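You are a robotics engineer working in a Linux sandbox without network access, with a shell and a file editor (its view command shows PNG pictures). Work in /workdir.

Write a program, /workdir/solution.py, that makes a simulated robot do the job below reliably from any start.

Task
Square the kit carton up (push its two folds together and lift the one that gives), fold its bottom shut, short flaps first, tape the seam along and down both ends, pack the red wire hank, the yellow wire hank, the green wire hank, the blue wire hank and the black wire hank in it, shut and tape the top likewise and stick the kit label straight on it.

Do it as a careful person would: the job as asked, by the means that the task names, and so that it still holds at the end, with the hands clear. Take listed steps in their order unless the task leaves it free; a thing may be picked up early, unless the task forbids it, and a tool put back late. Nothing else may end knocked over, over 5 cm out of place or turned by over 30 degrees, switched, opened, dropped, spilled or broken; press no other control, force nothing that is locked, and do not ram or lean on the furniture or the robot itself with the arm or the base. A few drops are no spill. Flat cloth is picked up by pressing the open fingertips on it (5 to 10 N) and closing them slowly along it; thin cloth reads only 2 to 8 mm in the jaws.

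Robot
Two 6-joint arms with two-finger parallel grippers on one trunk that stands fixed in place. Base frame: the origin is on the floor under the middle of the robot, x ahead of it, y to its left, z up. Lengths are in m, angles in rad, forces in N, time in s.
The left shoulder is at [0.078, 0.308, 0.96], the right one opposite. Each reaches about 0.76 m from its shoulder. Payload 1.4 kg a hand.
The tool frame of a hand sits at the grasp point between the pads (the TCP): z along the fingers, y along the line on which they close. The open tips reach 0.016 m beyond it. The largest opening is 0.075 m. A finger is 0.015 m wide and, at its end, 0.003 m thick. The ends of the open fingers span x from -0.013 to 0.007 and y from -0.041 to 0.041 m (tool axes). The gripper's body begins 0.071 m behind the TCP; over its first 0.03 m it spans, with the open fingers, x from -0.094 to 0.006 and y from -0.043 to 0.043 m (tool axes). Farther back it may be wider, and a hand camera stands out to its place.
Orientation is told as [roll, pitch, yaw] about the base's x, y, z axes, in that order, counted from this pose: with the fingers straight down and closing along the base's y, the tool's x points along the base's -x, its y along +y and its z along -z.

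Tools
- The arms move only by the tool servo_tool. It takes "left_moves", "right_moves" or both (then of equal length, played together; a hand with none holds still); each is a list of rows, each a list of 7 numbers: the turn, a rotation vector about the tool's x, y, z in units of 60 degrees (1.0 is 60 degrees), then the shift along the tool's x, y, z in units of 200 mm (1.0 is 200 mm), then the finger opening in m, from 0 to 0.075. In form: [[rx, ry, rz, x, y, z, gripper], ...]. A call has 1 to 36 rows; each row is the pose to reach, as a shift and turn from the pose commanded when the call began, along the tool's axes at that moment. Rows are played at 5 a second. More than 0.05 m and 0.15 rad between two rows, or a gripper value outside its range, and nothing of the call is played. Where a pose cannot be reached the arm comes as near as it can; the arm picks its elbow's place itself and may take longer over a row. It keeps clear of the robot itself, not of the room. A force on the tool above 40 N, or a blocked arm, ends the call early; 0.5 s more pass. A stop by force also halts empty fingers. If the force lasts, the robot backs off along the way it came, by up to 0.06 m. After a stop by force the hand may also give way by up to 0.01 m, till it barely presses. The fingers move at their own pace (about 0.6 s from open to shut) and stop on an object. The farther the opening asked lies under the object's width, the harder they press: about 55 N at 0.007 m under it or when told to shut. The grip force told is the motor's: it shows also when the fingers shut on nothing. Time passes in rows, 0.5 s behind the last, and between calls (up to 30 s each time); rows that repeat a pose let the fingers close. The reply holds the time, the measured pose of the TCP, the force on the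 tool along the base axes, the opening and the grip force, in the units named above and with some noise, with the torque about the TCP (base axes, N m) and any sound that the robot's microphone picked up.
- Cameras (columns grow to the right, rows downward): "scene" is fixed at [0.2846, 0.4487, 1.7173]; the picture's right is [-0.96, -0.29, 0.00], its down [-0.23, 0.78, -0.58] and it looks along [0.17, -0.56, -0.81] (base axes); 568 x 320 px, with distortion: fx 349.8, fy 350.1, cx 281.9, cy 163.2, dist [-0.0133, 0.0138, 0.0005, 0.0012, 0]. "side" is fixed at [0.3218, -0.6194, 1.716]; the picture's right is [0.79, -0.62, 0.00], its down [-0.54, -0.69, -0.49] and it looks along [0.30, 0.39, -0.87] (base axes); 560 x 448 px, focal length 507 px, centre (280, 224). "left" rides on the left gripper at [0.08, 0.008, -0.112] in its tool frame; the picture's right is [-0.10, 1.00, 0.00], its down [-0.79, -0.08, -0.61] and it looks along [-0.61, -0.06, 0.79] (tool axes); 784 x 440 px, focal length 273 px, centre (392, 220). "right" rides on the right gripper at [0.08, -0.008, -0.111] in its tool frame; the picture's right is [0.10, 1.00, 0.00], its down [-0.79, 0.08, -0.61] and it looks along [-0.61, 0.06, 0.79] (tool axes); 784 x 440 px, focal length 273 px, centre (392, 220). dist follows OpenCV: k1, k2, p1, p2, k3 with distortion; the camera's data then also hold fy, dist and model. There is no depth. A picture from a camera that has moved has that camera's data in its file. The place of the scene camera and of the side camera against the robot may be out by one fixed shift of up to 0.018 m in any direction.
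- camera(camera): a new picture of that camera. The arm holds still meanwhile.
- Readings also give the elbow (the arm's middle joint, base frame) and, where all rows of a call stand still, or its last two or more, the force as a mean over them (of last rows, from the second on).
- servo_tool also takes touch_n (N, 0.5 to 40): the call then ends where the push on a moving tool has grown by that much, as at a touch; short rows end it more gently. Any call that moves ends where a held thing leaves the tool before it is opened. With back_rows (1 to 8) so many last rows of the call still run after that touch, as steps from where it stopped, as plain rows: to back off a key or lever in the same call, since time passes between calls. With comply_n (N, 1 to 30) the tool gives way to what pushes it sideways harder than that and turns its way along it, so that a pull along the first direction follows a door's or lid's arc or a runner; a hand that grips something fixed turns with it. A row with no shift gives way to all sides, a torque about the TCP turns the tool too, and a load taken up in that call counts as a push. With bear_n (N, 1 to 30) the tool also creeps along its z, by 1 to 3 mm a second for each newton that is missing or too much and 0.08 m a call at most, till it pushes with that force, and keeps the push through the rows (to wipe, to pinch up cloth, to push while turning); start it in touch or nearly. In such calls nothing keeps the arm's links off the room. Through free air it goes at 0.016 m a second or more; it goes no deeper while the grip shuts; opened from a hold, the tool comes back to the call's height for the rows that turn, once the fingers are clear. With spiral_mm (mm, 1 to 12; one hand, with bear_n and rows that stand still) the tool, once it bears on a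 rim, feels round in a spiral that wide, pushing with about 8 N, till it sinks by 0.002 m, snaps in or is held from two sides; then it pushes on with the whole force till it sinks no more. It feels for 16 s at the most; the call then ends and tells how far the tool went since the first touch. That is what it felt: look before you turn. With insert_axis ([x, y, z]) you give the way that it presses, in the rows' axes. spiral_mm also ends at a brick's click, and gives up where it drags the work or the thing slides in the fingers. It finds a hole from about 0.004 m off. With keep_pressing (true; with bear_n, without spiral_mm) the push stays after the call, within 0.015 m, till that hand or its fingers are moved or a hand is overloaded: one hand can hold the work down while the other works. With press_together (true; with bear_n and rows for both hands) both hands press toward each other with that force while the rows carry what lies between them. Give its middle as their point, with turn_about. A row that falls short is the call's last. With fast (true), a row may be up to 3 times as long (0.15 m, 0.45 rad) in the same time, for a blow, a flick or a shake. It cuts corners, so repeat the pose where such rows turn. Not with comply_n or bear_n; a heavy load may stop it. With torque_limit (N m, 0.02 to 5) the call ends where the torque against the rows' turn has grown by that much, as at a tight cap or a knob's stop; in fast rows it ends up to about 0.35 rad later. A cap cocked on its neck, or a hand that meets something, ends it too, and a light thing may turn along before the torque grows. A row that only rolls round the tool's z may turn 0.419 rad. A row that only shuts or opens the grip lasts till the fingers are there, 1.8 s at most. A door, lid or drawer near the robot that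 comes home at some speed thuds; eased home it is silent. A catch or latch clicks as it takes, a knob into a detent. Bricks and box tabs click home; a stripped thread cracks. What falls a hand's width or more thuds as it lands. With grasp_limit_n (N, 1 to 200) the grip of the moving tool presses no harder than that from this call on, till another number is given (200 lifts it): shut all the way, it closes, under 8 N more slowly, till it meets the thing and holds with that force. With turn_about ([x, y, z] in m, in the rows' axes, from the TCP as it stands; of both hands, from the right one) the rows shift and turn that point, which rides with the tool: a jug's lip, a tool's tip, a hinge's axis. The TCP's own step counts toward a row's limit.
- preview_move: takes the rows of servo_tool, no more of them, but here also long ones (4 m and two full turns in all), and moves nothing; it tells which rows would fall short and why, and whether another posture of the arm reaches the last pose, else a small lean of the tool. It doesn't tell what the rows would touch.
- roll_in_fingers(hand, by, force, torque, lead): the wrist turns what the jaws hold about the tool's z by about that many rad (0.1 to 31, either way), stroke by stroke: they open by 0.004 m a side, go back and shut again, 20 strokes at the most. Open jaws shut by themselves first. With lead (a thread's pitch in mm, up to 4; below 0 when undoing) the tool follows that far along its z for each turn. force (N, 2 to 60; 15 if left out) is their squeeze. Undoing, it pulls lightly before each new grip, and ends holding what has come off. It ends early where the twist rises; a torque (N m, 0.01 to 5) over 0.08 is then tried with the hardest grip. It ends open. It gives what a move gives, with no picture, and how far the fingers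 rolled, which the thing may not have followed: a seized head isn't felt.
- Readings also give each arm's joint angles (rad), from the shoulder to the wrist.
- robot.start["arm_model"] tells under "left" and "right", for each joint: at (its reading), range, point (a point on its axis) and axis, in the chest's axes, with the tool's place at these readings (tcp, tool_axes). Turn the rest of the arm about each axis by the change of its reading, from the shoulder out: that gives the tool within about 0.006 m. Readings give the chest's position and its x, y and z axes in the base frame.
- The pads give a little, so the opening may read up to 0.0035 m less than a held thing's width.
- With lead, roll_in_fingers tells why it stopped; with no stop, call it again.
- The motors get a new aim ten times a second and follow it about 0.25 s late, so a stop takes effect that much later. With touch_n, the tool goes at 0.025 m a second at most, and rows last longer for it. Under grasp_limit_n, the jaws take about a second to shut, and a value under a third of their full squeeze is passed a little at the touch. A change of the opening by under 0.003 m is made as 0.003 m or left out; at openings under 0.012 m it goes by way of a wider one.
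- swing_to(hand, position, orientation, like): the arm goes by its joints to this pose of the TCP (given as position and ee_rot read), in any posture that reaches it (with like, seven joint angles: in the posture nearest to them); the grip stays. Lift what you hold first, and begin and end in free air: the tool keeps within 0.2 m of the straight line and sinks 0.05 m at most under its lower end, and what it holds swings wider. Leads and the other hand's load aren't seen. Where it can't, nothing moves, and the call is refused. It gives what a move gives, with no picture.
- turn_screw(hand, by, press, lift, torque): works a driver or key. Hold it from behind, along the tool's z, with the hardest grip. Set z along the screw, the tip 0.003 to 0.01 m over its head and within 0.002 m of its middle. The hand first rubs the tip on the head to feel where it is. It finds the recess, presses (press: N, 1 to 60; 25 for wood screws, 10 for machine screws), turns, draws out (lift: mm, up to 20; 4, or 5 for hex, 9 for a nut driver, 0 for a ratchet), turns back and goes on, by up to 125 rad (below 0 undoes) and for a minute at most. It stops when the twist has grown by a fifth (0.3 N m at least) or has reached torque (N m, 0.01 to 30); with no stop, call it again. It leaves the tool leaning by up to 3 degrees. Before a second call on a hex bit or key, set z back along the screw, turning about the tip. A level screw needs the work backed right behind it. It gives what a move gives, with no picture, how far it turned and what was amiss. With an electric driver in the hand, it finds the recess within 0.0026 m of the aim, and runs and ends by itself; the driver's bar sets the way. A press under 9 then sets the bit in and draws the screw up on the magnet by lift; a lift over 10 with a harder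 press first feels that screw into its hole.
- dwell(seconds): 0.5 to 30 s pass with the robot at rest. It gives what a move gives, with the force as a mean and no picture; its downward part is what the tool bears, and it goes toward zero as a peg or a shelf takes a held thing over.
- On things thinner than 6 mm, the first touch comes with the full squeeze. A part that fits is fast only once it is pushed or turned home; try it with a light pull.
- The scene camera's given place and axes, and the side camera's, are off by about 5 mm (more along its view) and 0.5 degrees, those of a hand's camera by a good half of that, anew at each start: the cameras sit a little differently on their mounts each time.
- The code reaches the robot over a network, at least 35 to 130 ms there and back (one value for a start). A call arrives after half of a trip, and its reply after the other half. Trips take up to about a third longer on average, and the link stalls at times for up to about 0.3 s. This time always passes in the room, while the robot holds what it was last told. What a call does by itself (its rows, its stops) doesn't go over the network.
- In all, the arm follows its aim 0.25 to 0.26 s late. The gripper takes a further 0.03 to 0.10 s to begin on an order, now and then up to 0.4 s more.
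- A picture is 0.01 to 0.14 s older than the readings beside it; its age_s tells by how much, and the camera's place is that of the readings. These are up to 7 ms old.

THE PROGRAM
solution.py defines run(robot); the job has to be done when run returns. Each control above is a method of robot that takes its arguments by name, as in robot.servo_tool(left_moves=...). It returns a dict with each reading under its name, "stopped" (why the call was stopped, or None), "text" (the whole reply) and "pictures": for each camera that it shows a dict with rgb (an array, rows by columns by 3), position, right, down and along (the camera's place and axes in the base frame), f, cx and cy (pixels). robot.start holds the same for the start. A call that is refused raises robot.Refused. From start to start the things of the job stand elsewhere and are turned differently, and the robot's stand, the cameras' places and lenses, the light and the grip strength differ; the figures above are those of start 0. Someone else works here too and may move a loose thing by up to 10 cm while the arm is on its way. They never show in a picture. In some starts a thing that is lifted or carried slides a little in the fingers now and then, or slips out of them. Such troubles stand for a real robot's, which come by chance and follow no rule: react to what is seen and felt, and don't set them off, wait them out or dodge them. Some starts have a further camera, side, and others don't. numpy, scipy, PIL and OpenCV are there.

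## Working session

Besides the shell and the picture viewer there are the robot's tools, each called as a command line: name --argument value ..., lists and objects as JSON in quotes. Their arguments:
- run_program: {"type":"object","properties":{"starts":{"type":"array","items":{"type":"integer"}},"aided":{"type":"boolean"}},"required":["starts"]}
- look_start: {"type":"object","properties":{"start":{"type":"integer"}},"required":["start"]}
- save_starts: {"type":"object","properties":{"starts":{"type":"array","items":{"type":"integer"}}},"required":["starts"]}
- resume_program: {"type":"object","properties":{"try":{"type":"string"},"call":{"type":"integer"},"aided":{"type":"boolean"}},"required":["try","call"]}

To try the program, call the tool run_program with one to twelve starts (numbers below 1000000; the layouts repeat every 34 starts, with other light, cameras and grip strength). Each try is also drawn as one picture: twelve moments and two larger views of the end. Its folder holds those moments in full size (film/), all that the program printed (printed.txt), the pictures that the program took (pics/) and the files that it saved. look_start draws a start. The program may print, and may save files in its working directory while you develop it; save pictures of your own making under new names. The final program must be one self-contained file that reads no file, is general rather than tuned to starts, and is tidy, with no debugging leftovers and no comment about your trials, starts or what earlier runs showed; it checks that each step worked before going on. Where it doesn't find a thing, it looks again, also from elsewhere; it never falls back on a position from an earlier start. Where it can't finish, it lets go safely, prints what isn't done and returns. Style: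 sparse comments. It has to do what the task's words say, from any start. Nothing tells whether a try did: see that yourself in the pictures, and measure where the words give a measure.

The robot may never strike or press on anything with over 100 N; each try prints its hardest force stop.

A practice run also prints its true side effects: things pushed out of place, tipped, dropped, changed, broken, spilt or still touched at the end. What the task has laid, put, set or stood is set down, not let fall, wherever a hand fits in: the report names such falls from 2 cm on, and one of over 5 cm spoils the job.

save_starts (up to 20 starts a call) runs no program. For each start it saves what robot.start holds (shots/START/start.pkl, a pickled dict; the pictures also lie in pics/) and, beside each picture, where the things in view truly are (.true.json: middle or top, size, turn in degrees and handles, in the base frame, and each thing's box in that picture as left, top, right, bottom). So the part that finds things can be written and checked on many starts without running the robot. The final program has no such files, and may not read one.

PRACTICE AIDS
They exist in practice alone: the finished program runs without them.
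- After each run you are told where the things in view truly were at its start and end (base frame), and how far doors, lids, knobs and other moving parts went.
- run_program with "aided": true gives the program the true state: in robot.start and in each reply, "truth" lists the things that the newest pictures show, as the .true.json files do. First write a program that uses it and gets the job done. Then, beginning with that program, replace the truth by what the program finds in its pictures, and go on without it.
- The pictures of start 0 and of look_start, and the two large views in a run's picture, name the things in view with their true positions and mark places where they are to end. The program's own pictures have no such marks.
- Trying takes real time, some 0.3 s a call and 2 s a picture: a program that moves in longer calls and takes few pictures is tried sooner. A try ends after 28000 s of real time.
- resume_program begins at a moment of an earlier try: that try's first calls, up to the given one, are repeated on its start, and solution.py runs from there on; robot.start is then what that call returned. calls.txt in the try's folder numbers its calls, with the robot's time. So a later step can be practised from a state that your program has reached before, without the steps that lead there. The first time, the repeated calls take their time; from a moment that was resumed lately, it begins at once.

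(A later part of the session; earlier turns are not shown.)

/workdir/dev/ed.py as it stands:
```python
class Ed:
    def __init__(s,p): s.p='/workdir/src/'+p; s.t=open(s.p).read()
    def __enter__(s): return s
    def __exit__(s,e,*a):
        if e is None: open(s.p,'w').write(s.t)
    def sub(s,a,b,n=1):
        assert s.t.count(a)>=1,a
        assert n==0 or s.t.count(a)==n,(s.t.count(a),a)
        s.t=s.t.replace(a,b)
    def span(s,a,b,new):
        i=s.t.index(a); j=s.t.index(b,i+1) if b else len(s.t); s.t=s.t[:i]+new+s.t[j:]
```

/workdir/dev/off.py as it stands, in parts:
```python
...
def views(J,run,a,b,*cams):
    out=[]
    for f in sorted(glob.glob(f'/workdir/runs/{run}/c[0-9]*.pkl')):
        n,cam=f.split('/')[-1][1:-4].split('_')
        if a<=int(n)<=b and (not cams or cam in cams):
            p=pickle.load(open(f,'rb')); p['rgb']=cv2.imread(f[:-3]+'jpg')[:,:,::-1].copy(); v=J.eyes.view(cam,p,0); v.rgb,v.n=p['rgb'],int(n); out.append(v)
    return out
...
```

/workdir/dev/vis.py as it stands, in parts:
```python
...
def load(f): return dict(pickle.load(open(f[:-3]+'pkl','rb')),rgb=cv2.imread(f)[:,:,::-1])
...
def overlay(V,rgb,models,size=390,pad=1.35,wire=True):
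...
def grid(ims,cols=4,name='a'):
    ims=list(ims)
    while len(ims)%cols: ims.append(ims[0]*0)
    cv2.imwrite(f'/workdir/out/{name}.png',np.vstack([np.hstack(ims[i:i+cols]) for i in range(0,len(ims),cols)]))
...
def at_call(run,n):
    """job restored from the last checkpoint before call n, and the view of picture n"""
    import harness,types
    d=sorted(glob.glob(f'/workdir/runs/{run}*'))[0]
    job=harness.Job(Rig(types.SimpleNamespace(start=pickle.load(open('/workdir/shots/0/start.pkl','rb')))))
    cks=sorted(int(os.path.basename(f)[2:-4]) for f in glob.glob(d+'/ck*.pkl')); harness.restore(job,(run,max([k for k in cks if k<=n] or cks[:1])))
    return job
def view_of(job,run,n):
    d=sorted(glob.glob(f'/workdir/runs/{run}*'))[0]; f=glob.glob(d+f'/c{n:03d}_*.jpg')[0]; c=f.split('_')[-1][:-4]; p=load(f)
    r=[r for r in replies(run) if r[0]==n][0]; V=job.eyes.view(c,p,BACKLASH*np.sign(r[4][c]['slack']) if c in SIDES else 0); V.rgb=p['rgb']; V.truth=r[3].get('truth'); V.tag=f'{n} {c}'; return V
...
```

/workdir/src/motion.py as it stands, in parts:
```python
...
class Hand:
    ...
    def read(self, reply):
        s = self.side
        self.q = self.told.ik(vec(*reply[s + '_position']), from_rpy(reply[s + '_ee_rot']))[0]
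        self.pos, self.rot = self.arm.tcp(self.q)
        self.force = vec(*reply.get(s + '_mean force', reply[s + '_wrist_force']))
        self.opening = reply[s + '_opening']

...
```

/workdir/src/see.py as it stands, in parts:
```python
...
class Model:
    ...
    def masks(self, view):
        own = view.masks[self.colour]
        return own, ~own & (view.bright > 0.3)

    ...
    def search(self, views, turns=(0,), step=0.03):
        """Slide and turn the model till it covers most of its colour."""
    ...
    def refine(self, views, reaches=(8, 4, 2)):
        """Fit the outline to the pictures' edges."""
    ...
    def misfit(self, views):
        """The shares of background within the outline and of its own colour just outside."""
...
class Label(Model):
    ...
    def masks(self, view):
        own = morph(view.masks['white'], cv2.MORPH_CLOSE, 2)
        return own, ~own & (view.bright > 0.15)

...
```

```bash
cd /workdir; sed -n 165,216p src/see.py; sed -n 330,370p src/see.py; sed -n 495,605p src/see.py; sed -n 1,11p src/kin.py; sed -n 80,163p src/kin.py
```

```text
        out = unit(thin[agreed(thin, 0.008)].mean(0))
        return [block(p + 0.042 * out, TABLE + 0.02, out, (0.012, 0), -0.008)]


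def brick(middle, half, axes=np.eye(3)):
    return middle + (CORNERS * half) @ axes


def block(centre, top, along=X, half=(0, 0), radius=0.0):
    """What stands on the table, roughly: a box with rounded corners."""
    return vec(*centre[:2]), top, along[:2], vec(*half), radius


def clearance(points, blocks):
    """Each point's distance from the nearest block (below 0: within)."""
    def distance(d):
        return np.linalg.norm(np.maximum(d, 0), axis=-1) + np.minimum(d.max(-1), 0)
    least = np.ones(points.shape[:-1])
    for centre, top, along, half, radius in blocks:
        side = distance(np.abs((points[..., :2] - centre) @ np.array([along, (-along[1], along[0])]).T) - half) - radius
        least = np.minimum(least, distance(np.stack([side, points[..., 2] - top], -1)))
    return least


TRUNK = [block(vec(-0.135, 0), 0.86, X, (0.3, 1))] + [block(vec(0.06, 0.3 * side), 1.02, radius=0.056) for side in (1, -1)]


class Model:
    """Convex parts of one colour. state: x, y, heading, then what else of its shape is fitted."""
    colour, spread, least, most = 'card', (), 25, 0.25

    def __init__(self, *state):
        self.state = vec(*state)

    def parts(self, state):
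        return [part @ turn(Z, -state[2]) + at_height(state, TABLE) for part in self.shape(state[3:])]

    @property
    def origin(self):
        return at_height(self.state, TABLE)

    @property
    def axes(self):
        return turn(Z, self.state[2])

    def along(self, toward=X):
        """Its long axis, the way round that points toward that direction."""
        return self.axes[:, 0] * (1 if self.axes[:, 0] @ toward >= 0 else -1)

    def gap(self, other):
        """About how far its parts lie from the other's."""
        return norm(self.origin - other.origin) + 0.12 * abs(wrap(self.state[2] - other.state[2], np.pi))
class Carton(Model):
    """Beyond its pose, the state holds the angle at the folds and those of the short and long flaps that point up."""
    RESTS = {'lying': np.eye(3), 'inverted': turn(X, -np.pi / 2), 'upright': turn(X, np.pi / 2), 'on end': turn(Y, np.pi / 2)}

    def __init__(self, rest, middle, angle, walls=90, short=0, long=0, sealed=False, give=(8, 8, 8)):
        super().__init__(*middle[:2], angle, *rad([walls, short, long, short, long]))
        self.rest, self.sealed, self.spread = rest, sealed, rad([*give, *give[1:]])

    def shape(self, angles):
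        walls = X * np.cos(angles[0]) + Z * np.sin(angles[0])
        inward = cross(Y, walls)
        lift = BOARD / 2 * np.cos(angles[0]) ** 2 * Z
        panels = [(-WIDE / 2 * walls - lift, X, Z), (-LONG / 2 * X + lift, walls, inward),
                  (WIDE / 2 * walls + lift, X, -Z), (LONG / 2 * X - lift, walls, -inward)]
        parts = []
        for k, (middle, along, inward) in enumerate(panels):
            width, hinge = (WIDE, HIGH / 2 - BOARD) if k % 2 else (LONG, HIGH / 2)
            parts.append(brick(middle, (width / 2, hinge, BOARD / 2), np.array([along, Y, inward])))
            for end in (-1, 1):
                angle = angles[(2, 1, 4, 3)[k]] if (end < 0) == (self.rest == 'inverted') else np.pi / 2 * self.sealed
                out = end * Y * np.cos(angle) + inward * np.sin(angle)
                parts.append(brick(middle + end * hinge * Y + FLAP / 2 * out, (width / 2 - 0.002, FLAP / 2, BOARD / 2),
                                   np.array([along, out, cross(along, out)])))
        parts = np.array(parts) @ self.RESTS[self.rest].T
        return parts - parts[..., 2].min() * Z

    def flap(self, side):
        """Where the state holds the flap that points up on that side."""
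        x, y = side @ self.axes[:, :2]
        return (6 if x > 0 else 4) if abs(x) > abs(y) else 5 if (y < 0) == (self.rest == 'inverted') else 7

    def bend(self, side):
        """How far that flap is bent in, if it is more than a little."""
        angle = self.state[self.flap(side)]
        return angle * (angle > rad(12))

    def blocks(self):
        corners = self.shape(self.state[3:]).reshape(-1, 3)
        return [block(self.origin, TABLE + corners[:, 2].max(), self.along(), np.abs(corners[:, :2]).max(0))]


    def find_gun(self, views):
        start = peak(blur(votes(views, 'tape', TABLE + 0.045), 9))
        return Gun(*start[:2], 0).search(views, rad(np.arange(0, 360, 45)), 0.02).refine(views)

    def find_label(self, views):
        slate, white = votes(views, 'slate', LABEL_Z), votes(views, 'white', LABEL_Z)
        feeder = peak(blur(slate, 8))
        start = peak((blur(white, 4) - blur(white, 12)) * near(feeder, 0.11))
        label = Label(*start[:2], heading(feeder - start)).search(views, rad([0, -40, 40]), 0.012).refine(views)
        if label.axes[:, 0] @ (feeder - label.origin) < 0:
            label.state[2] += np.pi
        return label

    def fixtures(self):
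        return self.gun.blocks() + self.label.blocks() + TRUNK + self.board

    def hank_blocks(self, but=None):
        return [block(p, TABLE + 0.026, radius=0.026) for colour, p in self.hanks.items() if colour != but]

    def blocks(self, but):
        return self.hank_blocks(but) + self.carton.blocks() + self.fixtures()

    def map_table(self, views):
        """Its front and left edges, and the line behind the carton up to which it is free."""
        free = sum(view.plain().astype(int) for view in views) >= 4
        xs, ys = GRID[:, 0, 0], GRID[0, :, 1]
        self.front = np.percentile(xs[free[:, (ys > -0.4) & (ys < 0.2)].argmax(0)], 25) - 0.018
        self.side = np.percentile(ys[::-1][free[(xs > self.front + 0.03) & (xs < 0.6), ::-1].argmax(1)], 75) + 0.018
        self.board = []
        cells = GRID + TABLE * Z
        known = (clearance(cells, self.hank_blocks() + self.fixtures()) < 0.05) | (clearance(cells, self.carton.blocks()) < 0.02)
        taken = morph(~free & ~known, cv2.MORPH_OPEN, 2) & (GRID[..., 0] > self.front + 0.25)
        taken[-1] = True
        feet = np.c_[xs[taken.argmax(0)], ys + 0.17][np.abs(ys + 0.17) < 0.15]
        back, angle = max((np.percentile(feet @ (1, np.tan(a)), 10), a) for a in rad(np.arange(-20, 21, 4)))
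        self.board = [block(vec(back + 0.012, -0.17, 0) + 0.15 * az(angle), TABLE + 0.1, az(angle), (0.15, 0.25))]

    def borne_out(self, model, views, most=None):
        misfit = model.misfit(views)
        print(type(model).__name__, getattr(model, 'rest', ''), model.state[:2].round(3), np.degrees(model.state[2:]).round(), model.support, np.round(misfit, 2))
        return model.support > model.least and max(misfit) < (most or model.most)

    def see_carton(self, guess, turns=(0,), most=None):
        """Fit the carton as it is expected; True if the pictures bear that out."""
        views, self.carton = self.look(), guess
        found = copy(guess).search(views, turns).refine(views)
        if not self.borne_out(found, views, most):
            return False
        self.carton = found
        return True

    def find_carton(self, shapes):
        """Seek it all over the table, in each of these shapes."""
        views, found = self.look(), []
        for shape in map(copy, shapes):
            z = (TABLE + shape.blocks()[0][1]) / 2
            start = peak(blur(votes(views, 'card', z) - votes(views, 'tape', z), 14) * (clearance(GRID + TABLE * Z, self.board) > 0))
            shape.state = np.r_[start[:2], shape.state[2:]]
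            found.append(shape.search(views, rad([0, 45, 90, 135, 180, 225, 270, 315])).refine(views))
        best = min(found, key=lambda shape: sum(shape.misfit(views)))
        if not self.borne_out(best, views):
            return False
        self.carton = best
        return True

    def see_fixture(self, name, find):
        """Fit the gun or the label anew: near where it was, else anywhere."""
        views = self.look()
        found = copy(getattr(self, name)).search(views, step=0.015).refine(views)
        if not self.borne_out(found, views):
            found = find(views)
            if not self.borne_out(found, views):
                return False
        setattr(self, name, found)
        return True

    def butt(self):
        """Where the gripped handle's end shows in the right hand's picture: its top row and middle column."""
        rows, columns = np.nonzero(morph(self.look('right')[0].masks['red'], cv2.MORPH_OPEN, 8))
        return vec(np.percentile(rows, 1), np.median(columns)) if len(rows) else np.zeros(2)

    def see_hank(self, colour, cameras):
        for name in cameras:
            found = [p for uv, p in self.look(name)[0].hanks(colour) if p[0] > self.front and p[1] < self.side]
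            if found:
                self.hanks[colour] = min(found, key=lambda p: norm(p - self.hanks.get(colour, p)))
                return True
        return False

    def survey(self, shots):
        """Calibrate cameras and arms on the things that lie about, and map the table. True if the views agree."""
        self.fix = {name: np.zeros(15 if name in SIDES else 6) for name in [*SIDES, *self.fixed]}
        self.tint, self.hanks = {}, {}
        tints = [(shot[0], self.view(*shot).tint) for shot in shots]
        self.tint = {name: np.median([t for n, t in tints if n == name], 0) for name in self.fix}
        views = [self.view(*shot) for shot in shots]
        self.adjust(views, self.sight_hanks(views, 0.05), [], 16)
        sightings = self.sight_hanks(views, 0.02)
        self.carton = self.find_flat(views)
        self.adjust(views, sightings, [self.carton], 12)
        self.face_flat(views, self.carton)
        self.adjust(views, sightings, [self.carton], 5)
        self.gun, self.label = self.find_gun(views), self.find_label(views)
        error = self.adjust(views, sightings, [self.carton, self.gun, self.label], 3)
        print('survey', error)
        if error > 1.3 or not all(self.borne_out(copy(m).refine(views, [2]), views, 0.55 * m.most) for m in (self.carton, self.gun, self.label)):
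            return False
        for hand in self.rig.hands:
            hand.calibrate(self.fix[hand.side][6:].copy())
        self.map_table(views)
        return True
import cv2
import numpy as np
from scipy.spatial.transform import Rotation

X, Y, Z = np.eye(3)
LEVEL = X + Y
DOWN = np.diag([-1.0, 1.0, -1.0])
TABLE = 0.74
rad = np.radians



SIDES = {'left': 1, 'right': -1}
UPPER, FORE, FORE_BEND, WRIST = 0.264, 0.25224, 0.24017, 0.074
WRIST_TO_TCP = vec(0.044, 0.0, 0.1663)
Q_LOW = vec(-2.58, -1.536, 0.035, -1.536, -1.536, -2.06)
Q_HIGH = vec(2.58, 2.059, 3.054, 1.536, 1.536, 2.06)
FLEX = vec(0, 0.027, 0, 0.055, 0.08, 0)


def levers(q):
    """The lever of the hand's weight about each joint."""
    pitch = q[1] + q[2] + q[3]
    wrist = (WRIST + 0.06 * np.cos(q[4])) * np.sin(pitch) + 0.012 * np.cos(pitch)
    elbow = wrist + FORE * np.sin(q[1] + q[2] - FORE_BEND)
    return vec(0, elbow + UPPER * np.sin(q[1]), elbow, wrist, 0.06 * np.sin(q[4]) * np.cos(pitch), 0)


class Arm:
    """Kinematics in the motors' angles: as read, or with errors (six joint offsets and a shift) as they truly are."""

    def __init__(self, side, errors=None):
        self.base, self.offset, self.flex = vec(0.06, 0.3 * SIDES[side], 0.96), np.zeros(6), 0
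        if errors is not None:
            self.offset, self.flex = errors[:6] - 0.25 * FLEX * np.eye(6)[1], FLEX
            self.base = self.base + errors[6:] + errors[3] * vec(0.24, 0, -0.044) + errors[4] * 0.13 * Y

    def true(self, q):
        return q + self.offset + self.flex * levers(q)

    def chain(self, q):
        """Shoulder, elbow, two wrist points, the TCP and the tool's axes."""
        q = self.true(q)
        out = az(q[0])
        pts = [self.base + 0.02 * out]
        pitch = q[1] + q[2] + q[3]
        for length, a in ((UPPER, q[1]), (FORE, q[1] + q[2] - FORE_BEND), (WRIST, pitch)):
            pts.append(pts[-1] + length * (np.sin(a) * out + np.cos(a) * Z))
        R = exp_rot(Z * q[0]) @ exp_rot(Y * pitch) @ exp_rot(X * q[4]) @ exp_rot(Z * q[5])
        return pts + [pts[-1] + R @ WRIST_TO_TCP], R

    def tcp(self, q):
        pts, R = self.chain(q)
        return pts[4], R

    def ik(self, p, R):
        """Joint angles and their least distance from a limit (below 0: out of reach)."""
        w = p - R @ WRIST_TO_TCP - self.base
        yaw = heading(w)
        M = exp_rot(-Z * yaw) @ R
        pitch = np.arctan2(M[0, 2], M[2, 2]) % (2 * np.pi)
        r = np.hypot(w[0], w[1]) - 0.02 - WRIST * np.sin(pitch)
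        h = w[2] - WRIST * np.cos(pitch)
        d = np.hypot(r, h)
        bend = np.arccos(min(max((d * d - UPPER ** 2 - FORE ** 2) / (2 * UPPER * FORE), -1), 1))
        q1 = np.arctan2(r, h) - np.arctan2(FORE * np.sin(bend), UPPER + FORE * np.cos(bend))
        q2 = bend + FORE_BEND
        q = vec(yaw, q1, q2, wrap(pitch - q1 - q2), -np.arcsin(min(max(M[1, 2], -1), 1)),
                np.arctan2(M[1, 0], M[1, 1])) - self.offset
        q -= self.flex * levers(q)
        return q, min((q - Q_LOW).min(), (Q_HIGH - q).min(), 8 * (UPPER + FORE - d))

    def outward(self, p):
        return unit((p - self.base) * LEVEL)

    def eased(self, p, R, most=0.45, spare=0.03):
        """R, pitched outward just as far as the arm needs to reach p."""
        across = cross(Z, self.outward(p))
        best, best_margin = R, self.ik(p, R)[1]
        for angle in np.arange(0.02, most, 0.02):
            if best_margin >= spare:
                break
            pitched = turn(across, -angle) @ R
            margin = self.ik(p, pitched)[1]
            if margin > best_margin + 0.005:
                best, best_margin = pitched, margin
        return best

    def jacobian(self, q):
        pts, R = self.chain(q)
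        q = self.true(q)
        across = cross(Z, az(q[0]))
        axes = [Z, across, across, across, (R @ turn(Z, -q[5]))[:, 0], R[:, 2]]
        pivots = [self.base, *pts[:4], pts[3]]
        return np.array([[*cross(a, pts[4] - c), *a] for a, c in zip(axes, pivots)]).T
```

```bash
cd /workdir/dev; cat rep.py | head -30; for s in 56 35 49 59 18 24 66 0 43 55 17; do echo == $s; python rep.py 091_start$s gun | awk 'NR==1||1' | cut -c1-110 | grep -v "^$" | awk '{a[NR]=$0} END{for(i=1;i<=NR;i++) if(i==1||i==NR) print a[i]}'; done
```

```text
from harness import *
def replies(run):
    f=open(sorted(glob.glob(f'/workdir/runs/{run}*/replies.pkl'))[0],'rb')
    while True:
        try: yield pickle.load(f)
        except EOFError: return
if __name__=='__main__':
    last={}
    for n,name,k,r,h in replies(sys.argv[1]):
        for t in r.get('truth') or []:
            if any(a in t['name'] for a in sys.argv[2:]) and norm(vec(*t['centre'])-last.get(t['name'],0*X))>.004: print(n,t['name'],t['centre'],t.get('yaw'),t.get('tilt')); last[t['name']]=vec(*t['centre'])
== 56
62 red tape gun [0.552, -0.525, 0.769] 32.0 0
318 red tape gun [0.568, -0.508, 0.769] -8.0 1
== 35
16 red tape gun [0.462, -0.473, 0.769] 10.0 0
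472 red tape gun [0.47, -0.476, 0.77] 8.0 1
== 49
170 red tape gun [0.412, -0.573, 0.769] 10.0 0
438 red tape gun [0.417, -0.58, 0.77] 12.0 0
== 59
7 red tape gun [0.51, -0.45, 0.769] -8.0 0
425 red tape gun [0.519, -0.458, 0.769] -9.0 0
== 18
191 red tape gun [0.535, -0.628, 0.769] 2.0 0
468 red tape gun [0.539, -0.633, 0.77] 2.0 1
== 24
16 red tape gun [0.536, -0.539, 0.769] 11.0 0
471 red tape gun [0.539, -0.542, 0.77] 11.0 0
== 66
207 red tape gun [0.524, -0.651, 0.769] 24.0 0
622 red tape gun [0.566, -0.747, 0.769] 46.0 0
== 0
247 red tape gun [0.637, -0.581, 0.769] 32.0 0
282 red tape gun [0.653, -0.59, 0.769] 27.0 0
== 43
7 red tape gun [0.489, -0.438, 0.769] 13.0 0
546 red tape gun [0.505, -0.441, 0.769] 14.0 0
== 55
20 red tape gun [0.558, -0.477, 0.769] 0.0 0
280 red tape gun [0.573, -0.495, 0.77] -1.0 1
== 17
194 red tape gun [0.538, -0.607, 0.769] 16.0 0
474 red tape gun [0.542, -0.609, 0.77] 15.0 1
```

```bash
cd /workdir/dev; python rep.py 091_start56 gun; grep -n "take_gun\|put_gun_back\|Gun\|gun moved\|slid" ../runs/091_start56/log.txt | cut -c1-170 | sed -n 1,60p
```

```text
62 red tape gun [0.552, -0.525, 0.769] 32.0 0
177 red tape gun [0.553, -0.515, 0.769] 19.0 0
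179 red tape gun [0.554, -0.516, 0.977] 19.0 1
180 red tape gun [0.571, -0.133, 1.084] 0.0 91
183 red tape gun [0.599, -0.134, 0.99] 0.0 90
186 red tape gun [0.584, -0.135, 0.995] -1.0 91
187 red tape gun [0.54, -0.138, 1.075] -1.0 90
188 red tape gun [0.499, -0.135, 1.064] -1.0 91
189 red tape gun [0.462, -0.133, 1.063] 0.0 91
191 red tape gun [0.388, -0.129, 1.058] 1.0 91
192 red tape gun [0.32, -0.128, 1.049] 0.0 91
193 red tape gun [0.253, -0.127, 1.036] 0.0 91
195 red tape gun [0.274, -0.135, 0.994] -3.0 89
196 red tape gun [0.275, -0.13, 0.953] -3.0 89
197 red tape gun [0.3, -0.116, 0.983] 3.0 92
198 red tape gun [0.301, -0.125, 1.091] -1.0 90
200 red tape gun [0.553, -0.519, 0.884] 18.0 1
201 red tape gun [0.552, -0.518, 0.785] 18.0 1
203 red tape gun [0.556, -0.517, 0.77] 18.0 1
234 red tape gun [0.558, -0.507, 0.769] 7.0 0
236 red tape gun [0.561, -0.51, 0.979] 6.0 1
237 red tape gun [0.575, -0.12, 1.079] 4.0 90
240 red tape gun [0.603, -0.117, 0.995] 5.0 91
241 red tape gun [0.601, -0.118, 0.988] 4.0 90
244 red tape gun [0.587, -0.123, 0.999] 3.0 90
245 red tape gun [0.546, -0.126, 1.074] 3.0 90
246 red tape gun [0.505, -0.127, 1.064] 3.0 90
247 red tape gun [0.469, -0.128, 1.063] 3.0 90
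249 red tape gun [0.396, -0.13, 1.057] 3.0 90
250 red tape gun [0.325, -0.132, 1.049] 4.0 91
251 red tape gun [0.259, -0.134, 1.041] 5.0 92
253 red tape gun [0.281, -0.14, 0.998] 3.0 91
254 red tape gun [0.282, -0.142, 0.955] 2.0 89
255 red tape gun [0.306, -0.127, 0.982] 7.0 92
256 red tape gun [0.307, -0.134, 1.092] 4.0 91
258 red tape gun [0.558, -0.511, 0.886] 5.0 1
259 red tape gun [0.558, -0.511, 0.787] 5.0 1
261 red tape gun [0.56, -0.511, 0.77] 5.0 1
291 red tape gun [0.567, -0.503, 0.769] -7.0 0
293 red tape gun [0.568, -0.504, 0.981] -7.0 1
294 red tape gun [0.581, -0.103, 1.079] 7.0 90
297 red tape gun [0.61, -0.097, 0.992] 11.0 92
298 red tape gun [0.615, -0.098, 1.003] 11.0 92
301 red tape gun [0.595, -0.104, 0.995] 8.0 90
302 red tape gun [0.549, -0.11, 1.071] 7.0 90
303 red tape gun [0.507, -0.114, 1.064] 7.0 90
304 red tape gun [0.47, -0.116, 1.063] 9.0 91
306 red tape gun [0.399, -0.126, 1.058] 9.0 91
307 red tape gun [0.332, -0.136, 1.049] 8.0 91
308 red tape gun [0.269, -0.143, 1.039] 8.0 91
310 red tape gun [0.29, -0.15, 0.993] 5.0 89
311 red tape gun [0.289, -0.143, 0.954] 5.0 89
312 red tape gun [0.313, -0.127, 0.982] 10.0 91
313 red tape gun [0.315, -0.136, 1.09] 7.0 90
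315 red tape gun [0.563, -0.505, 0.884] -8.0 1
316 red tape gun [0.563, -0.505, 0.785] -8.0 1
318 red tape gun [0.568, -0.508, 0.769] -8.0 1
22:Gun  [ 0.574 -0.497] [32.] 184 [0.   0.03]
74:#55 t104.0 slide_flat:311  L[0.422 -0.128 0.765] F[9. -6. 4.] o0.0 e[24 10 7][1 -4 3] R[0.458 -0.305 0.768] F[7. -3. 2.] o0.0 e[13 -4 9][0 -3 0]  | C[0.465, -0.158, 0.
75:#56 t105.4 slide_flat:312  L[0.4 -0.134 0.787] F[-0. 1. -5.] o0.0 e[3 4 -1][2 -2 0] R[0.446 -0.301 0.791] F[0. -1. -6.] o0.0 e[2 0 2][0 0 1]  | C[0.45, -0.156, 0.742] 
76:#57 t107.7 slide_flat:313  L[0.355 -0.047 0.965] F[4. -7. 1.] o0.0 e[4 3 3][1 -2 0] R[0.339 -0.292 0.99 ] F[-1. -2. -4.] o0.0 e[3 0 5][0 -1 1]
207:#163 t255.3 take_gun:576  R[0.506 -0.573 0.894] F[-11. 10. -2.] o0.075 e[-2 -3 -2][0 0 -1]
208:#164 t256.3 take_gun:577  R[0.51 -0.571 0.895] F[11. -11. 1.] o0.075 e[2 -1 -1][0 0 0]
213:Gun  [ 0.574 -0.497] [19.] 48 [0.19 0.13]
214:gun moved [ 0.001 -0.    -0.231]
215:#169 t258.7 take_gun:576  R[0.493 -0.553 0.895] F[9. -9. 0.] o0.075 e[-1 1 -1][0 0 0]
220:Gun  [ 0.576 -0.497] [18.] 45 [0.11 0.15]
221:gun moved [ 0.001  0.    -0.02 ]
222:#174 t261.1 take_gun:586  R[0.49 -0.551 0.823] F[-0. -1. 4.] o0.075 e[-4 1 -3][0 1 0]
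223:#175 t262.1 take_gun:587  R[0.493 -0.553 0.825] F[6. -8. -2.] o0.075 e[0 -1 -1][0 0 0]
224:#176 t263.9 take_gun:588  R[0.491 -0.552 0.764] F[0. -2. 4.] o0.075 e[-2 -1 -2][0 1 0]
225:#177 t265.8 take_gun:589  R[0.493 -0.552 0.765] F[0. -2. 5.] o0.0218 e[-1 -1 -1][0 0 0]
227:#179 t268.6 take_gun:593  R[0.496 -0.553 0.975] F[0. -0. -10.] o0.0218 e[3 -2 9][-1 -1 0]  | C[0.463, -0.061, 0.856] yaw179.0 tilt90
228:#180 t273.3 take_gun:594  R[0.523 -0.128 1.134] F[2. 1. -8.] o0.0218 e[-2 3 5][0 -1 1]
230:slid 6.762
260:#200 t319.0 put_gun_back:608  R[0.492 -0.555 0.881] F[0. -1. -1.] o0.0218 e[-1 -4 -5][0 0 0]
261:#201 t320.6 put_gun_back:610  R[0.491 -0.555 0.783] F[0. -0. -0.] o0.0218 e[-3 -3 -3][0 0 0]
262:#202 t321.9 put_gun_back:611  R[0.494 -0.553 0.785] F[0. -1. -10.] o0.0218 e[0 -2 -1][0 0 0]
263:#203 t323.7 put_gun_back:612  R[0.495 -0.554 0.766] F[-1. -2. 2.] o0.0218 e[1 -2 2][-1 -1 0]
264:#204 t325.0 put_gun_back:615  R[0.494 -0.553 0.766] F[0. -1. 1.] o0.0218 e[1 -2 0][-1 0 0]
265:#205 t326.6 put_gun_back:616  R[0.494 -0.553 0.766] F[-0. -0. 1.] o0.0598 e[0 -1 0][-1 0 0]
266:#206 t328.5 put_gun_back:617  R[0.496 -0.553 0.89 ] F[-0. 0. -3.] o0.0598 e[2 -2 4][-1 0 0]
282:#219 t345.2 take_gun:576  R[0.491 -0.556 0.894] F[-9. 7. -1.] o0.0748 e[-3 -4 -2][0 1 0]
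283:#220 t346.2 take_gun:577  R[0.495 -0.554 0.895] F[10. -10. 1.] o0.0748 e[1 -3 -1][0 0 0]
284:#221 t347.2 take_gun:577  R[0.495 -0.55 0.897] F[8. -7. -1.] o0.0748 e[1 1 1][0 0 0]
289:Gun  [ 0.586 -0.497] [6.] 46 [0.18 0.15]
290:gun moved [ 0.01  -0.    -0.209]
291:#226 t349.2 take_gun:576  R[0.494 -0.532 0.897] F[10. -8. -0.] o0.0748 e[0 1 1][0 0 0]
296:Gun  [ 0.584 -0.497] [6.] 47 [0.11 0.15]
297:gun moved [-0.001  0.    -0.007]
298:#231 t351.7 take_gun:586  R[0.49 -0.531 0.822] F[0. -2. 3.] o0.0748 e[-3 2 -4][0 1 0]
299:#232 t352.7 take_gun:587  R[0.494 -0.533 0.826] F[-2. -0. -4.] o0.0748 e[1 0 0][0 0 0]
300:#233 t354.6 take_gun:588  R[0.491 -0.532 0.764] F[-0. -2. 5.] o0.0748 e[-2 0 -2][0 0 0]
301:#234 t356.4 take_gun:589  R[0.491 -0.532 0.764] F[-1. -1. 4.] o0.0218 e[-1 0 -2][0 0 0]
303:#236 t359.2 take_gun:593  R[0.496 -0.534 0.975] F[0. -0. -8.] o0.0218 e[4 -2 9][-1 -1 -1]
304:#237 t363.7 take_gun:594  R[0.529 -0.118 1.129] F[-16. 1. -12.] o0.0218 e[-1 3 -1][0 0 1]
306:slid 8.272
337:#258 t410.2 put_gun_back:608  R[0.491 -0.536 0.883] F[-0. -1. 0.] o0.0218 e[-1 -4 -3][0 1 0]
338:#259 t411.9 put_gun_back:610  R[0.491 -0.536 0.784] F[0. -0. 0.] o0.0218 e[-2 -3 -2][0 0 0]
339:#260 t412.9 put_gun_back:611  R[0.494 -0.535 0.786] F[8. -8. -9.] o0.0218 e[1 -2 0][0 0 0]
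340:#261 t414.8 put_gun_back:612  R[0.494 -0.534 0.766] F[-1. -2. 1.] o0.0218 e[1 -1 2][0 0 0]
341:#262 t416.0 put_gun_back:615  R[0.493 -0.534 0.765] F[1. -2. -0.] o0.0218 e[0 -1 -1][0 0 0]
342:#263 t417.8 put_gun_back:616  R[0.491 -0.532 0.764] F[2. -2. -0.] o0.0598 e[-1 0 -2][0 0 0]
343:#264 t419.7 put_gun_back:617  R[0.495 -0.533 0.892] F[-0. -0. -4.] o0.0598 e[2 0 6][0 -1 0]
359:#277 t436.4 take_gun:576  R[0.49 -0.535 0.896] F[-8. 6. -1.] o0.0748 e[-3 -3 0][0 0 0]
360:#278 t437.4 take_gun:577  R[0.494 -0.534 0.896] F[-0. -1. 3.] o0.0748 e[1 -2 0][0 0 0]
365:Gun  [ 0.593 -0.498] [-7.] 44 [0.22 0.16]
366:gun moved [ 0.009 -0.001 -0.223]
367:#283 t439.6 take_gun:576  R[0.495 -0.512 0.897] F[9. -7. -0.] o0.0748 e[-1 1 1][0 0 0]
372:Gun  [ 0.592 -0.499] [-7.] 45 [0.11 0.16]
373:gun moved [-0.002 -0.    -0.004]
374:#288 t442.0 take_gun:586  R[0.491 -0.513 0.822] F[0. -1. 3.] o0.0748 e[-3 0 -4][0 1 0]
375:#289 t443.1 take_gun:587  R[0.494 -0.513 0.824] F[8. -5. -3.] o0.0748 e[-1 -1 -2][0 0 0]
376:#290 t444.8 take_gun:588  R[0.493 -0.513 0.765] F[0. -1. 5.] o0.0748 e[-2 -1 -1][0 0 0]
377:#291 t446.7 take_gun:589  R[0.494 -0.513 0.765] F[-0. -0. 4.] o0.0218 e[0 0 -1][0 0 0]
379:#293 t449.5 take_gun:593  R[0.498 -0.513 0.978] F[1. -2. -9.] o0.0218 e[3 -1 12][0 -1 0]
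380:#294 t453.7 take_gun:594  R[0.535 -0.105 1.13 ] F[-13. 0. -9.] o0.0218 e[-1 4 1][0 0 1]
```

```bash
cd /workdir/runs/091_start56; ls c16[5-8]* ; cd /workdir/dev; cat vis.py | head -40; sed -n 216,328p ../src/see.py; sed -n 418,436p ../src/see.py
```

```text
c165_left.jpg
c165_left.pkl
c166_right.jpg
c166_right.pkl
c167_scene.jpg
c167_scene.pkl
c168_side.jpg
c168_side.pkl
import sys; sys.path.insert(0,'/workdir/src')
from see import *
import pickle,glob,os,json
np.set_printoptions(precision=3,suppress=True,linewidth=200)
def load(f): return dict(pickle.load(open(f[:-3]+'pkl','rb')),rgb=cv2.imread(f)[:,:,::-1])
def replies(run):
    f=open(sorted(glob.glob(f'/workdir/runs/{run}*'))[0]+'/replies.pkl','rb')
    while True:
        try: yield pickle.load(f)
        except EOFError: return
def overlay(V,rgb,models,size=390,pad=1.35,wire=True):
    P=np.vstack([p for m in models for p in m.parts(m.state)]); uv=V.project(P); lo,hi=np.clip(uv.min(0),0,V.size),np.clip(uv.max(0),0,V.size); c=(lo+hi)/2; k=size/max((hi-lo).max()*pad,40)
    M=np.array([[k,0,size/2-k*c[0]],[0,k,size/2-k*c[1]]]); im=cv2.warpAffine(cv2.convertScaleAbs(rgb[:,:,::-1],alpha=190/V.tint[2]),M,(size,size),flags=cv2.INTER_CUBIC)
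    px=lambda q:np.clip((q-c)*k*16+size*8,-1e6,1e6).round().astype('i4')
    for m in models:
        if wire:
            for p in m.parts(m.state): cv2.polylines(im,[cv2.convexHull(px(V.project(p)))],True,(255,80,0),1,16,4)
        for e in m.outline(V,3)[1]: cv2.circle(im,tuple(map(int,px(e))),20,(0,255,0),-1,16,4)
    cv2.putText(im,getattr(V,'tag',V.name),(3,14),0,.5,(0,255,255),1); return im
def grid(ims,cols=4,name='a'):
    ims=list(ims)
    while len(ims)%cols: ims.append(ims[0]*0)
    cv2.imwrite(f'/workdir/out/{name}.png',np.vstack([np.hstack(ims[i:i+cols]) for i in range(0,len(ims),cols)]))
def survey_views(run):
    """eyes and views of a run's survey, from its first checkpoint"""
    import harness,types
    d=sorted(glob.glob(f'/workdir/runs/{run}*'))[0]; s=int(d.split('start')[-1])
    st=pickle.load(open(f'/workdir/shots/{s%34}/start.pkl','rb')); job=harness.Job(Rig(types.SimpleNamespace(start=st)))
    n=min(int(os.path.basename(f)[2:-4]) for f in glob.glob(d+'/ck*.pkl')); harness.restore(job,(run,n))
    rs={r[0]:r for r in replies(run)}; shots=[(k,p,0) for k,p in st['pictures'].items()] if s<34 else []
    for f in sorted(glob.glob(d+'/c[0-9]*.jpg')):
        k=int(os.path.basename(f)[1:4]); c=f.split('_')[-1][:-4]
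        if k<=n: shots.append((c,load(f),BACKLASH*np.sign(rs[k][4][c]['slack']) if c in SIDES else 0))
    return job,shots,[job.eyes.view(*sh) for sh in shots]
def top(a): 
    a=np.asarray(a,'f4'); a=a if a.ndim==3 else np.dstack([a]*3)
    return cv2.resize(np.clip(a[::-1,::-1]*255,0,255).astype('u1'),None,fx=1.5,fy=1.5,interpolation=0)
def at_call(run,n):
    """job restored from the last checkpoint before call n, and the view of picture n"""
    import harness,types
        return norm(self.origin - other.origin) + 0.12 * abs(wrap(self.state[2] - other.state[2], np.pi))

    def masks(self, view):
        own = view.masks[self.colour]
        return own, ~own & (view.bright > 0.3)

    def outline(self, view, reach):
        """Points on the outline (as pairs of corners and a share), their normals, and that edge in the picture."""
        parts = self.parts(self.state)
        corners = np.vstack(parts)
        uv, first, hulls, marks = view.project(corners), 0, [], []
        for part in parts:
            a = first + cv2.convexHull(uv[first:first + len(part)].astype('f4'), returnPoints=False).ravel()
            b = np.roll(a, -1)
            first += len(part)
            if view.depth(part).min() > 0.02:
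                length = np.hypot(*(uv[b] - uv[a]).T) + 1e-9
                normals = (uv[b] - uv[a])[:, ::-1] * (1, -1) / length[:, None]
                hulls.append((normals, (normals * uv[a]).sum(1)))
                for i, j, n, count in zip(a, b, normals, np.minimum(np.round(length / 7), 14).astype(int)):
                    marks += [(i, j, (k + 0.5) / count, *n) for k in range(count)]
        marks = np.array(marks).reshape(-1, 5)
        uv, normals = view.project(between(corners, marks)), marks[:, 3:]
        seen = view.inside(uv, 3)
        for sides, offsets in hulls:
            seen &= ((uv + 0.3 * normals) @ sides.T > offsets).any(1)
        marks, uv = marks[seen], uv[seen]
        steps = np.arange(-reach - 2, reach + 3.6, 0.5)
        line = uv[:, None] + steps[:, None] * marks[:, None, 3:]
        own, behind = (view.sample(mask, line) & view.inside(line) for mask in self.masks(view))
        edge = own[:, :-11] & own[:, 2:-9] & own[:, 4:-7] & ~own[:, 5:-6] & behind[:, 9:-2] & behind[:, 11:]
        nearest = np.where(edge, np.abs(steps[4:-7]), 1e3).argmin(1)
        found = line[np.arange(len(line)), nearest + 4] + 0.25 * marks[:, 3:]
        return marks[edge.any(1)], found[edge.any(1)]

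    def cover(self, views):
        """A function of the state: its own colour less the background within the outline, in shares of all seen."""
        maps = []
        for view in views:
            own, behind = self.masks(view)
            maps.append(cv2.resize(own.astype('f4') - behind, None, fx=0.5, fy=0.5, interpolation=cv2.INTER_AREA))
        sizes = None

        def score(state):
            nonlocal sizes
            parts, sums = self.parts(state), []
            for view, values in zip(views, maps):
                canvas = np.zeros(values.shape, 'u1')
                for part in parts:
                    uv = np.clip(view.project(part) * 4 - 2, -3e4, 3e4).astype('i4')
                    cv2.fillConvexPoly(canvas, cv2.convexHull(uv), 1, cv2.LINE_8, 3)
                sums.append(cv2.mean(values, canvas)[0] * cv2.countNonZero(canvas))
            if sizes is None:
                sizes = vec(*[(v.f[0] / max(norm(self.origin - v.at), 0.3)) ** 2 / 4 for v in views])
            return float((sums / sizes).mean())
        return score

    def search(self, views, turns=(0,), step=0.03):
        """Slide and turn the model till it covers most of its colour."""
        score, results = self.cover(views), []
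        moves = np.eye(3, len(self.state)) * vec(1, 1, 9)[:, None]

        def climb(state, sizes):
            best = score(state)
            for size in sizes:
                for _ in range(6):
                    value, k = max((score(state + size * m), k) for k, m in enumerate([*moves, *-moves]))
                    if value <= best:
                        break
                    best, state = value, state + size * [*moves, *-moves][k]
            return best, state
        for angle in turns:
            results.append(climb(self.state + angle * moves[2] / 9, (step, step / 2)))
        self.score, self.state = climb(max(results, key=lambda r: r[0])[1], (step / 4, step / 8))
        return self

    def refine(self, views, reaches=(8, 4, 2)):
        """Fit the outline to the pictures' edges."""
        guess, spread = self.state, np.r_[0.03, 0.03, 0.2, self.spread]
        for reach in reaches:
            edges = [(view, *self.outline(view, reach)) for view in views]

            def misses(x):
                corners = np.vstack(self.parts(guess + x * spread))
                return np.concatenate([edge_misses(corners, *e) for e in edges]) / 2
            x, errors = fit(misses, (self.state - guess) / spread, 0.15 * reach + 0.2)
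            self.state = guess + x * spread
        self.support = int((errors < 0.75).sum())
        return self

    def misfit(self, views):
        """The shares of background within the outline and of its own colour just outside."""
        within, around = np.ones(2), np.ones(2)
        for view in views:
            canvas = np.zeros(view.bright.shape, 'u1')
            for part in self.parts(self.state):
                cv2.fillConvexPoly(canvas, cv2.convexHull(np.clip(view.project(part).round(), -3e4, 3e4).astype('i4')), 1)
            own, behind = self.masks(view)
            inner = morph(canvas, cv2.MORPH_ERODE, 2)
            ring = morph(canvas, cv2.MORPH_DILATE, 6) & ~morph(canvas, cv2.MORPH_DILATE, 2)
            within += behind[inner].sum(), own[inner].sum()
            around += own[ring].sum(), behind[ring].sum()
        return within[0] / within.sum(), around[0] / around.sum()


def between(corners, marks):
    a, b = corners[marks[:, 0].astype(int)], corners[marks[:, 1].astype(int)]
    return a + (b - a) * marks[:, 2:3]


def edge_misses(corners, view, marks, found):
    return ((view.project(between(corners, marks)) - found) * marks[:, 3:]).sum(1)

class Eyes:
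    def __init__(self, rig):
        self.rig = rig
        self.fixed = [name for name in rig.robot.start['pictures'] if name not in SIDES]
        self.fix, self.tint, self.hanks, self.views = {}, {}, {}, {}
        self.carton = self.gun = self.label = None
        self.front, self.side, self.board = 0, 1, []

    def shoot(self, name):
        lag = BACKLASH * np.sign(getattr(self.rig, name).slack) if name in SIDES else 0
        return name, self.rig.call('camera', camera=name)['pictures'][name], lag

    def view(self, name, picture, lag):
        return View(name, picture, self.tint.get(name), lag).place(self.fix[name])

    def look(self, *names):
        self.views = {name: self.view(*self.shoot(name)) for name in names or self.fix}
        return list(self.views.values())
```

```bash
cd /workdir/dev; sed -n 40,60p vis.py; cat > t63.py <<'E'
from vis import *
run=sys.argv[1]; ns=list(map(int,sys.argv[2:]))
job=None; ims=[]; views=[]
for n in ns:
    job,V=at_call(run,n)[:2]; views.append(V)
g=copy(job.eyes.gun); print(g.state)
f=copy(g).search(views,step=0.015); print('search',f.state,f.score)
f=f.refine(views); print(f.state,f.support,f.misfit(views), copy(g).refine(views).state)
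for m in (g,f):
  for n,V in zip(ns,views):
    rgb=load(glob.glob(f'/workdir/runs/{run}*/c{n:03d}_*.jpg')[0])['rgb']
    ims.append(overlay(V,rgb,[m],330))
grid(ims,len(ns))
E
python t63.py 091_start56 165 166 167 168
```

```text
    import harness,types
    d=sorted(glob.glob(f'/workdir/runs/{run}*'))[0]
    job=harness.Job(Rig(types.SimpleNamespace(start=pickle.load(open('/workdir/shots/0/start.pkl','rb')))))
    cks=sorted(int(os.path.basename(f)[2:-4]) for f in glob.glob(d+'/ck*.pkl')); harness.restore(job,(run,max([k for k in cks if k<=n] or cks[:1])))
    return job
def view_of(job,run,n):
    d=sorted(glob.glob(f'/workdir/runs/{run}*'))[0]; f=glob.glob(d+f'/c{n:03d}_*.jpg')[0]; c=f.split('_')[-1][:-4]; p=load(f)
    r=[r for r in replies(run) if r[0]==n][0]; V=job.eyes.view(c,p,BACKLASH*np.sign(r[4][c]['slack']) if c in SIDES else 0); V.rgb=p['rgb']; V.truth=r[3].get('truth'); V.tag=f'{n} {c}'; return V
def maskpic(V):
    im=np.zeros((*V.bright.shape,3),'u1')
    for k,c in dict(bare=(200,200,200),card=(60,120,190),white=(255,255,255),slate=(120,80,60),black=(70,0,70),red=(0,0,255),yellow=(0,220,220),green=(0,200,0),blue=(255,80,0)).items(): im[V.masks[k]]=c
    return imTraceback (most recent call last):
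  File "/workdir/dev/t63.py", line 5, in <module>
    job,V=at_call(run,n)[:2]; views.append(V)
          ~~~~~~~~~~~~~~^^^^
TypeError: 'Job' object is not subscriptable
```

```bash
cd /workdir/dev; cat > t63.py <<'E'
from vis import *
run=sys.argv[1]; ns=list(map(int,sys.argv[2:]))
job=at_call(run,ns[0]); ims=[]; views=[view_of(job,run,n) for n in ns]
g=copy(job.eyes.gun); print(g.state)
f=copy(g).search(views,step=0.015); print('search',f.state,f.score)
f=f.refine(views); print(f.state,f.support,f.misfit(views), copy(g).refine(views).state)
for m in (g,f):
  for V in views: ims.append(overlay(V,V.rgb,[m],300))
for V in views: ims.append(overlay(V,(V.masks['red'][...,None]*vec(200,0,0)+V.rgb*.3).astype('u1'),[g],300))
grid(ims,len(ns))
E
python t63.py 091_start56 166 167 168
```

```text
[ 0.573 -0.497  0.571]
search [ 0.573 -0.497  0.554] 0.005238772557119877
[ 0.575 -0.498  0.542] 44 (np.float64(0.0066906845084920225), np.float64(0.15322217214961695)) [ 0.575 -0.498  0.545]
```

View /workdir/out/a.png

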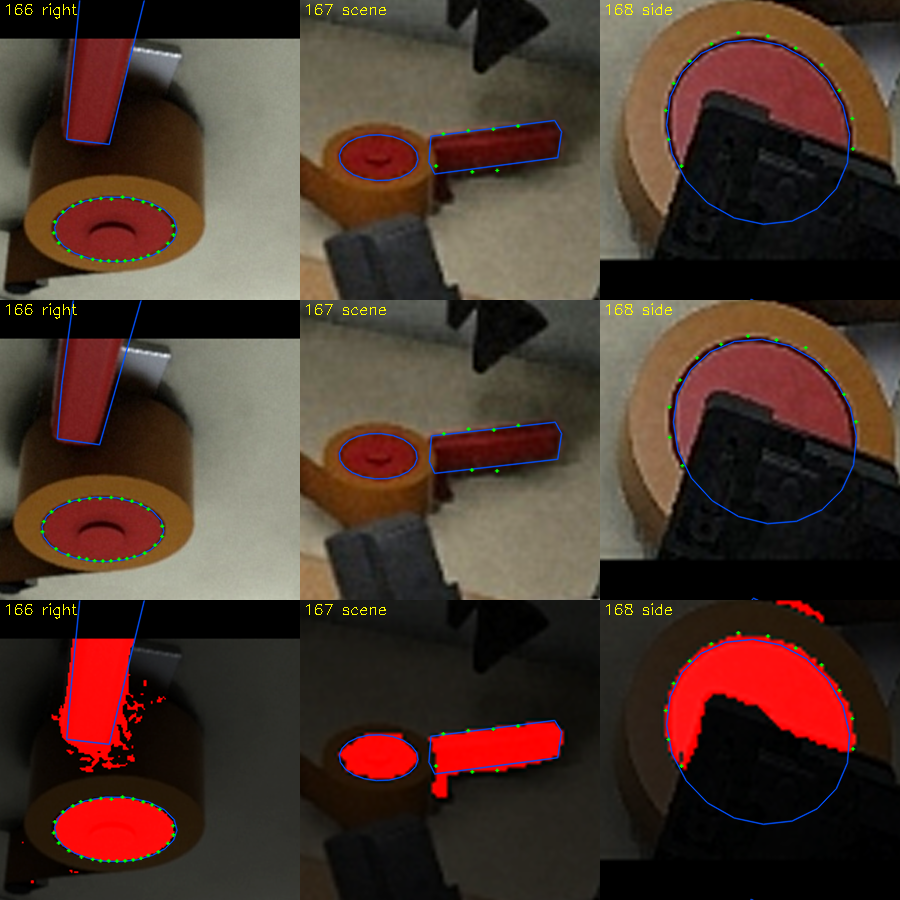

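```bash
cd /workdir/runs/091_start56; ls pics | wc -l; ls pics | grep -n "16[4-9]" | head; sed -n 1,15p ../../src/see.py; sed -n 46,86p ../../src/see.py
```

```text
248
111:165_left.json
112:165_left.png
113:166_right.json
114:166_right.png
115:167_scene.json
116:167_scene.png
117:168_side.json
118:168_side.png
from copy import deepcopy as copy
from motion import *

LONG, WIDE, HIGH, FLAP, BOARD = 0.2, 0.14, 0.091, 0.071, 0.0036
HANK_Z, LABEL_Z = TABLE + 0.011, TABLE + 0.075
COLOURS = 'red', 'yellow', 'green', 'blue', 'black'
BACKLASH = 0.002
HAND_SPREAD = np.r_[[0.0025] * 3, [0.005] * 3, rad([0.45, 0.5, 0.5, 3, 3, 3]), [0.003] * 3]
FIXED_SPREAD = np.repeat([0.009, 0.008], 3)
CELL = 0.005
GRID = np.stack(np.meshgrid(np.arange(0.1, 0.9, CELL), np.arange(-0.8, 0.45, CELL), [0], indexing='ij'), -1)[:, :, 0]
PATCH = np.stack(np.meshgrid(*[np.linspace(-0.055, 0.055, 111)] * 2, [0]), -1)[:, :, 0]
CORNERS = np.array([(a, b, c) for a in (-1, 1) for b in (-1, 1) for c in (-1, 1)])


class View:
    """One picture: where its camera stood, and its pixels sorted by colour against the bare table's."""

    def __init__(self, name, picture, tint=None, lag=0):
        self.name = name
        self.told = vec(*picture['position']), np.array([picture[k] for k in ('right', 'down', 'along')], float).T
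        self.at, self.axes = self.told
        if name in SIDES:
            place, axes = mount(name)
            R = self.axes @ axes.T
            self.q = Arm(name).ik(self.at - R @ place, R)[0] - lag
        self.f = vec(picture['f'], picture.get('fy', picture['f']))
        self.centre = vec(picture['cx'], picture['cy']) - 0.5
        self.dist = vec(*picture.get('dist', np.zeros(5)))
        self.size = vec(*picture['rgb'].shape[1::-1])
        rgb = blur(picture['rgb'], 0.8)
        logs = np.log(rgb + 4)
        pixels = np.dstack([logs[..., 0] - logs[..., 1], logs[..., 2] - logs[..., 1], rgb[..., 1]])
        self.tint = self.table_tint(pixels) if tint is None else tint
        r, b, v = pixels[..., 0] - self.tint[0], pixels[..., 1] - self.tint[1], pixels[..., 2] / self.tint[2]
        self.bright, self.redness = v, r
        self.close = self.at[2] < TABLE + 0.25
        self.masks = m = {
            'red': (r > 0.45) & (b > -0.75 * r), 'yellow': (b < -0.55) & (r < -0.46 * b),
            'green': (r < -0.35) & (b < 0.1), 'blue': (b > 0.35) & (r < -0.15),
            'black': (v < (0.15 if self.close else 0.36)) & (np.hypot(r, b - 0.1) < 0.3),
            'tape': (b < -0.6) & (r > -0.3 * b) & (r < -b),
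            'bare': (np.hypot(r, b) < 0.09) & (v > 0.4),
            'white': (np.hypot(r, b - 0.14) < 0.08) & (v > 0.7),
            'slate': (np.hypot(r + 0.14, b - 0.3) < 0.12) & (v > 0.2) & (v < 0.7)}
        m['card'] = (r > 0.1) & (r < 0.42) & (b < -0.1) & (b > -0.65) & (v > 0.1) | m['tape']

    def table_tint(self, pixels):
        uv = self.project(GRID[48:112, 60:230].reshape(-1, 3) + TABLE * Z)
        found = self.sample(pixels, uv[self.inside(uv)])
        found = found[found[:, 2] > 0.7 * np.percentile(found[:, 2], 90)]
        tint = found[np.argmax([(np.abs(found - c)[:, :2].max(1) < 0.03).sum() for c in found[::40]]) * 40]
        for _ in range(3):
            tint = np.median(found[np.abs(found - tint)[:, :2].max(1) < 0.06], 0)
        return tint
```

```bash
cd /workdir/dev; python - <<'E'
from ed import Ed
import re
s=open('vis.py').read()
s=s.replace("def load(f): return dict(pickle.load(open(f[:-3]+'pkl','rb')),rgb=cv2.imread(f)[:,:,::-1])",
"def load(f):\n    raw=os.path.dirname(f)+'/pics/'+os.path.basename(f)[1:-3]+'png'\n    return dict(pickle.load(open(f[:-3]+'pkl','rb')),rgb=cv2.imread(raw if os.path.exists(raw) else f)[:,:,::-1])")
open('vis.py','w').write(s)
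E
python t63.py 091_start56 166 167 168;  python t63.py 091_start56 165 166 167 168
```

```text
[ 0.573 -0.497  0.571]
search [ 0.573 -0.497  0.537] 0.0024441421464539434
[ 0.574 -0.497  0.541] 29 (np.float64(0.5696149843912591), np.float64(0.0013856812933025404)) [ 0.574 -0.497  0.543]
[ 0.573 -0.497  0.571]
search [ 0.573 -0.497  0.537] -0.0006205791633933039
[ 0.574 -0.497  0.541] 29 (np.float64(0.6786324786324787), np.float64(0.0008754012255617158)) [ 0.574 -0.497  0.543]
```

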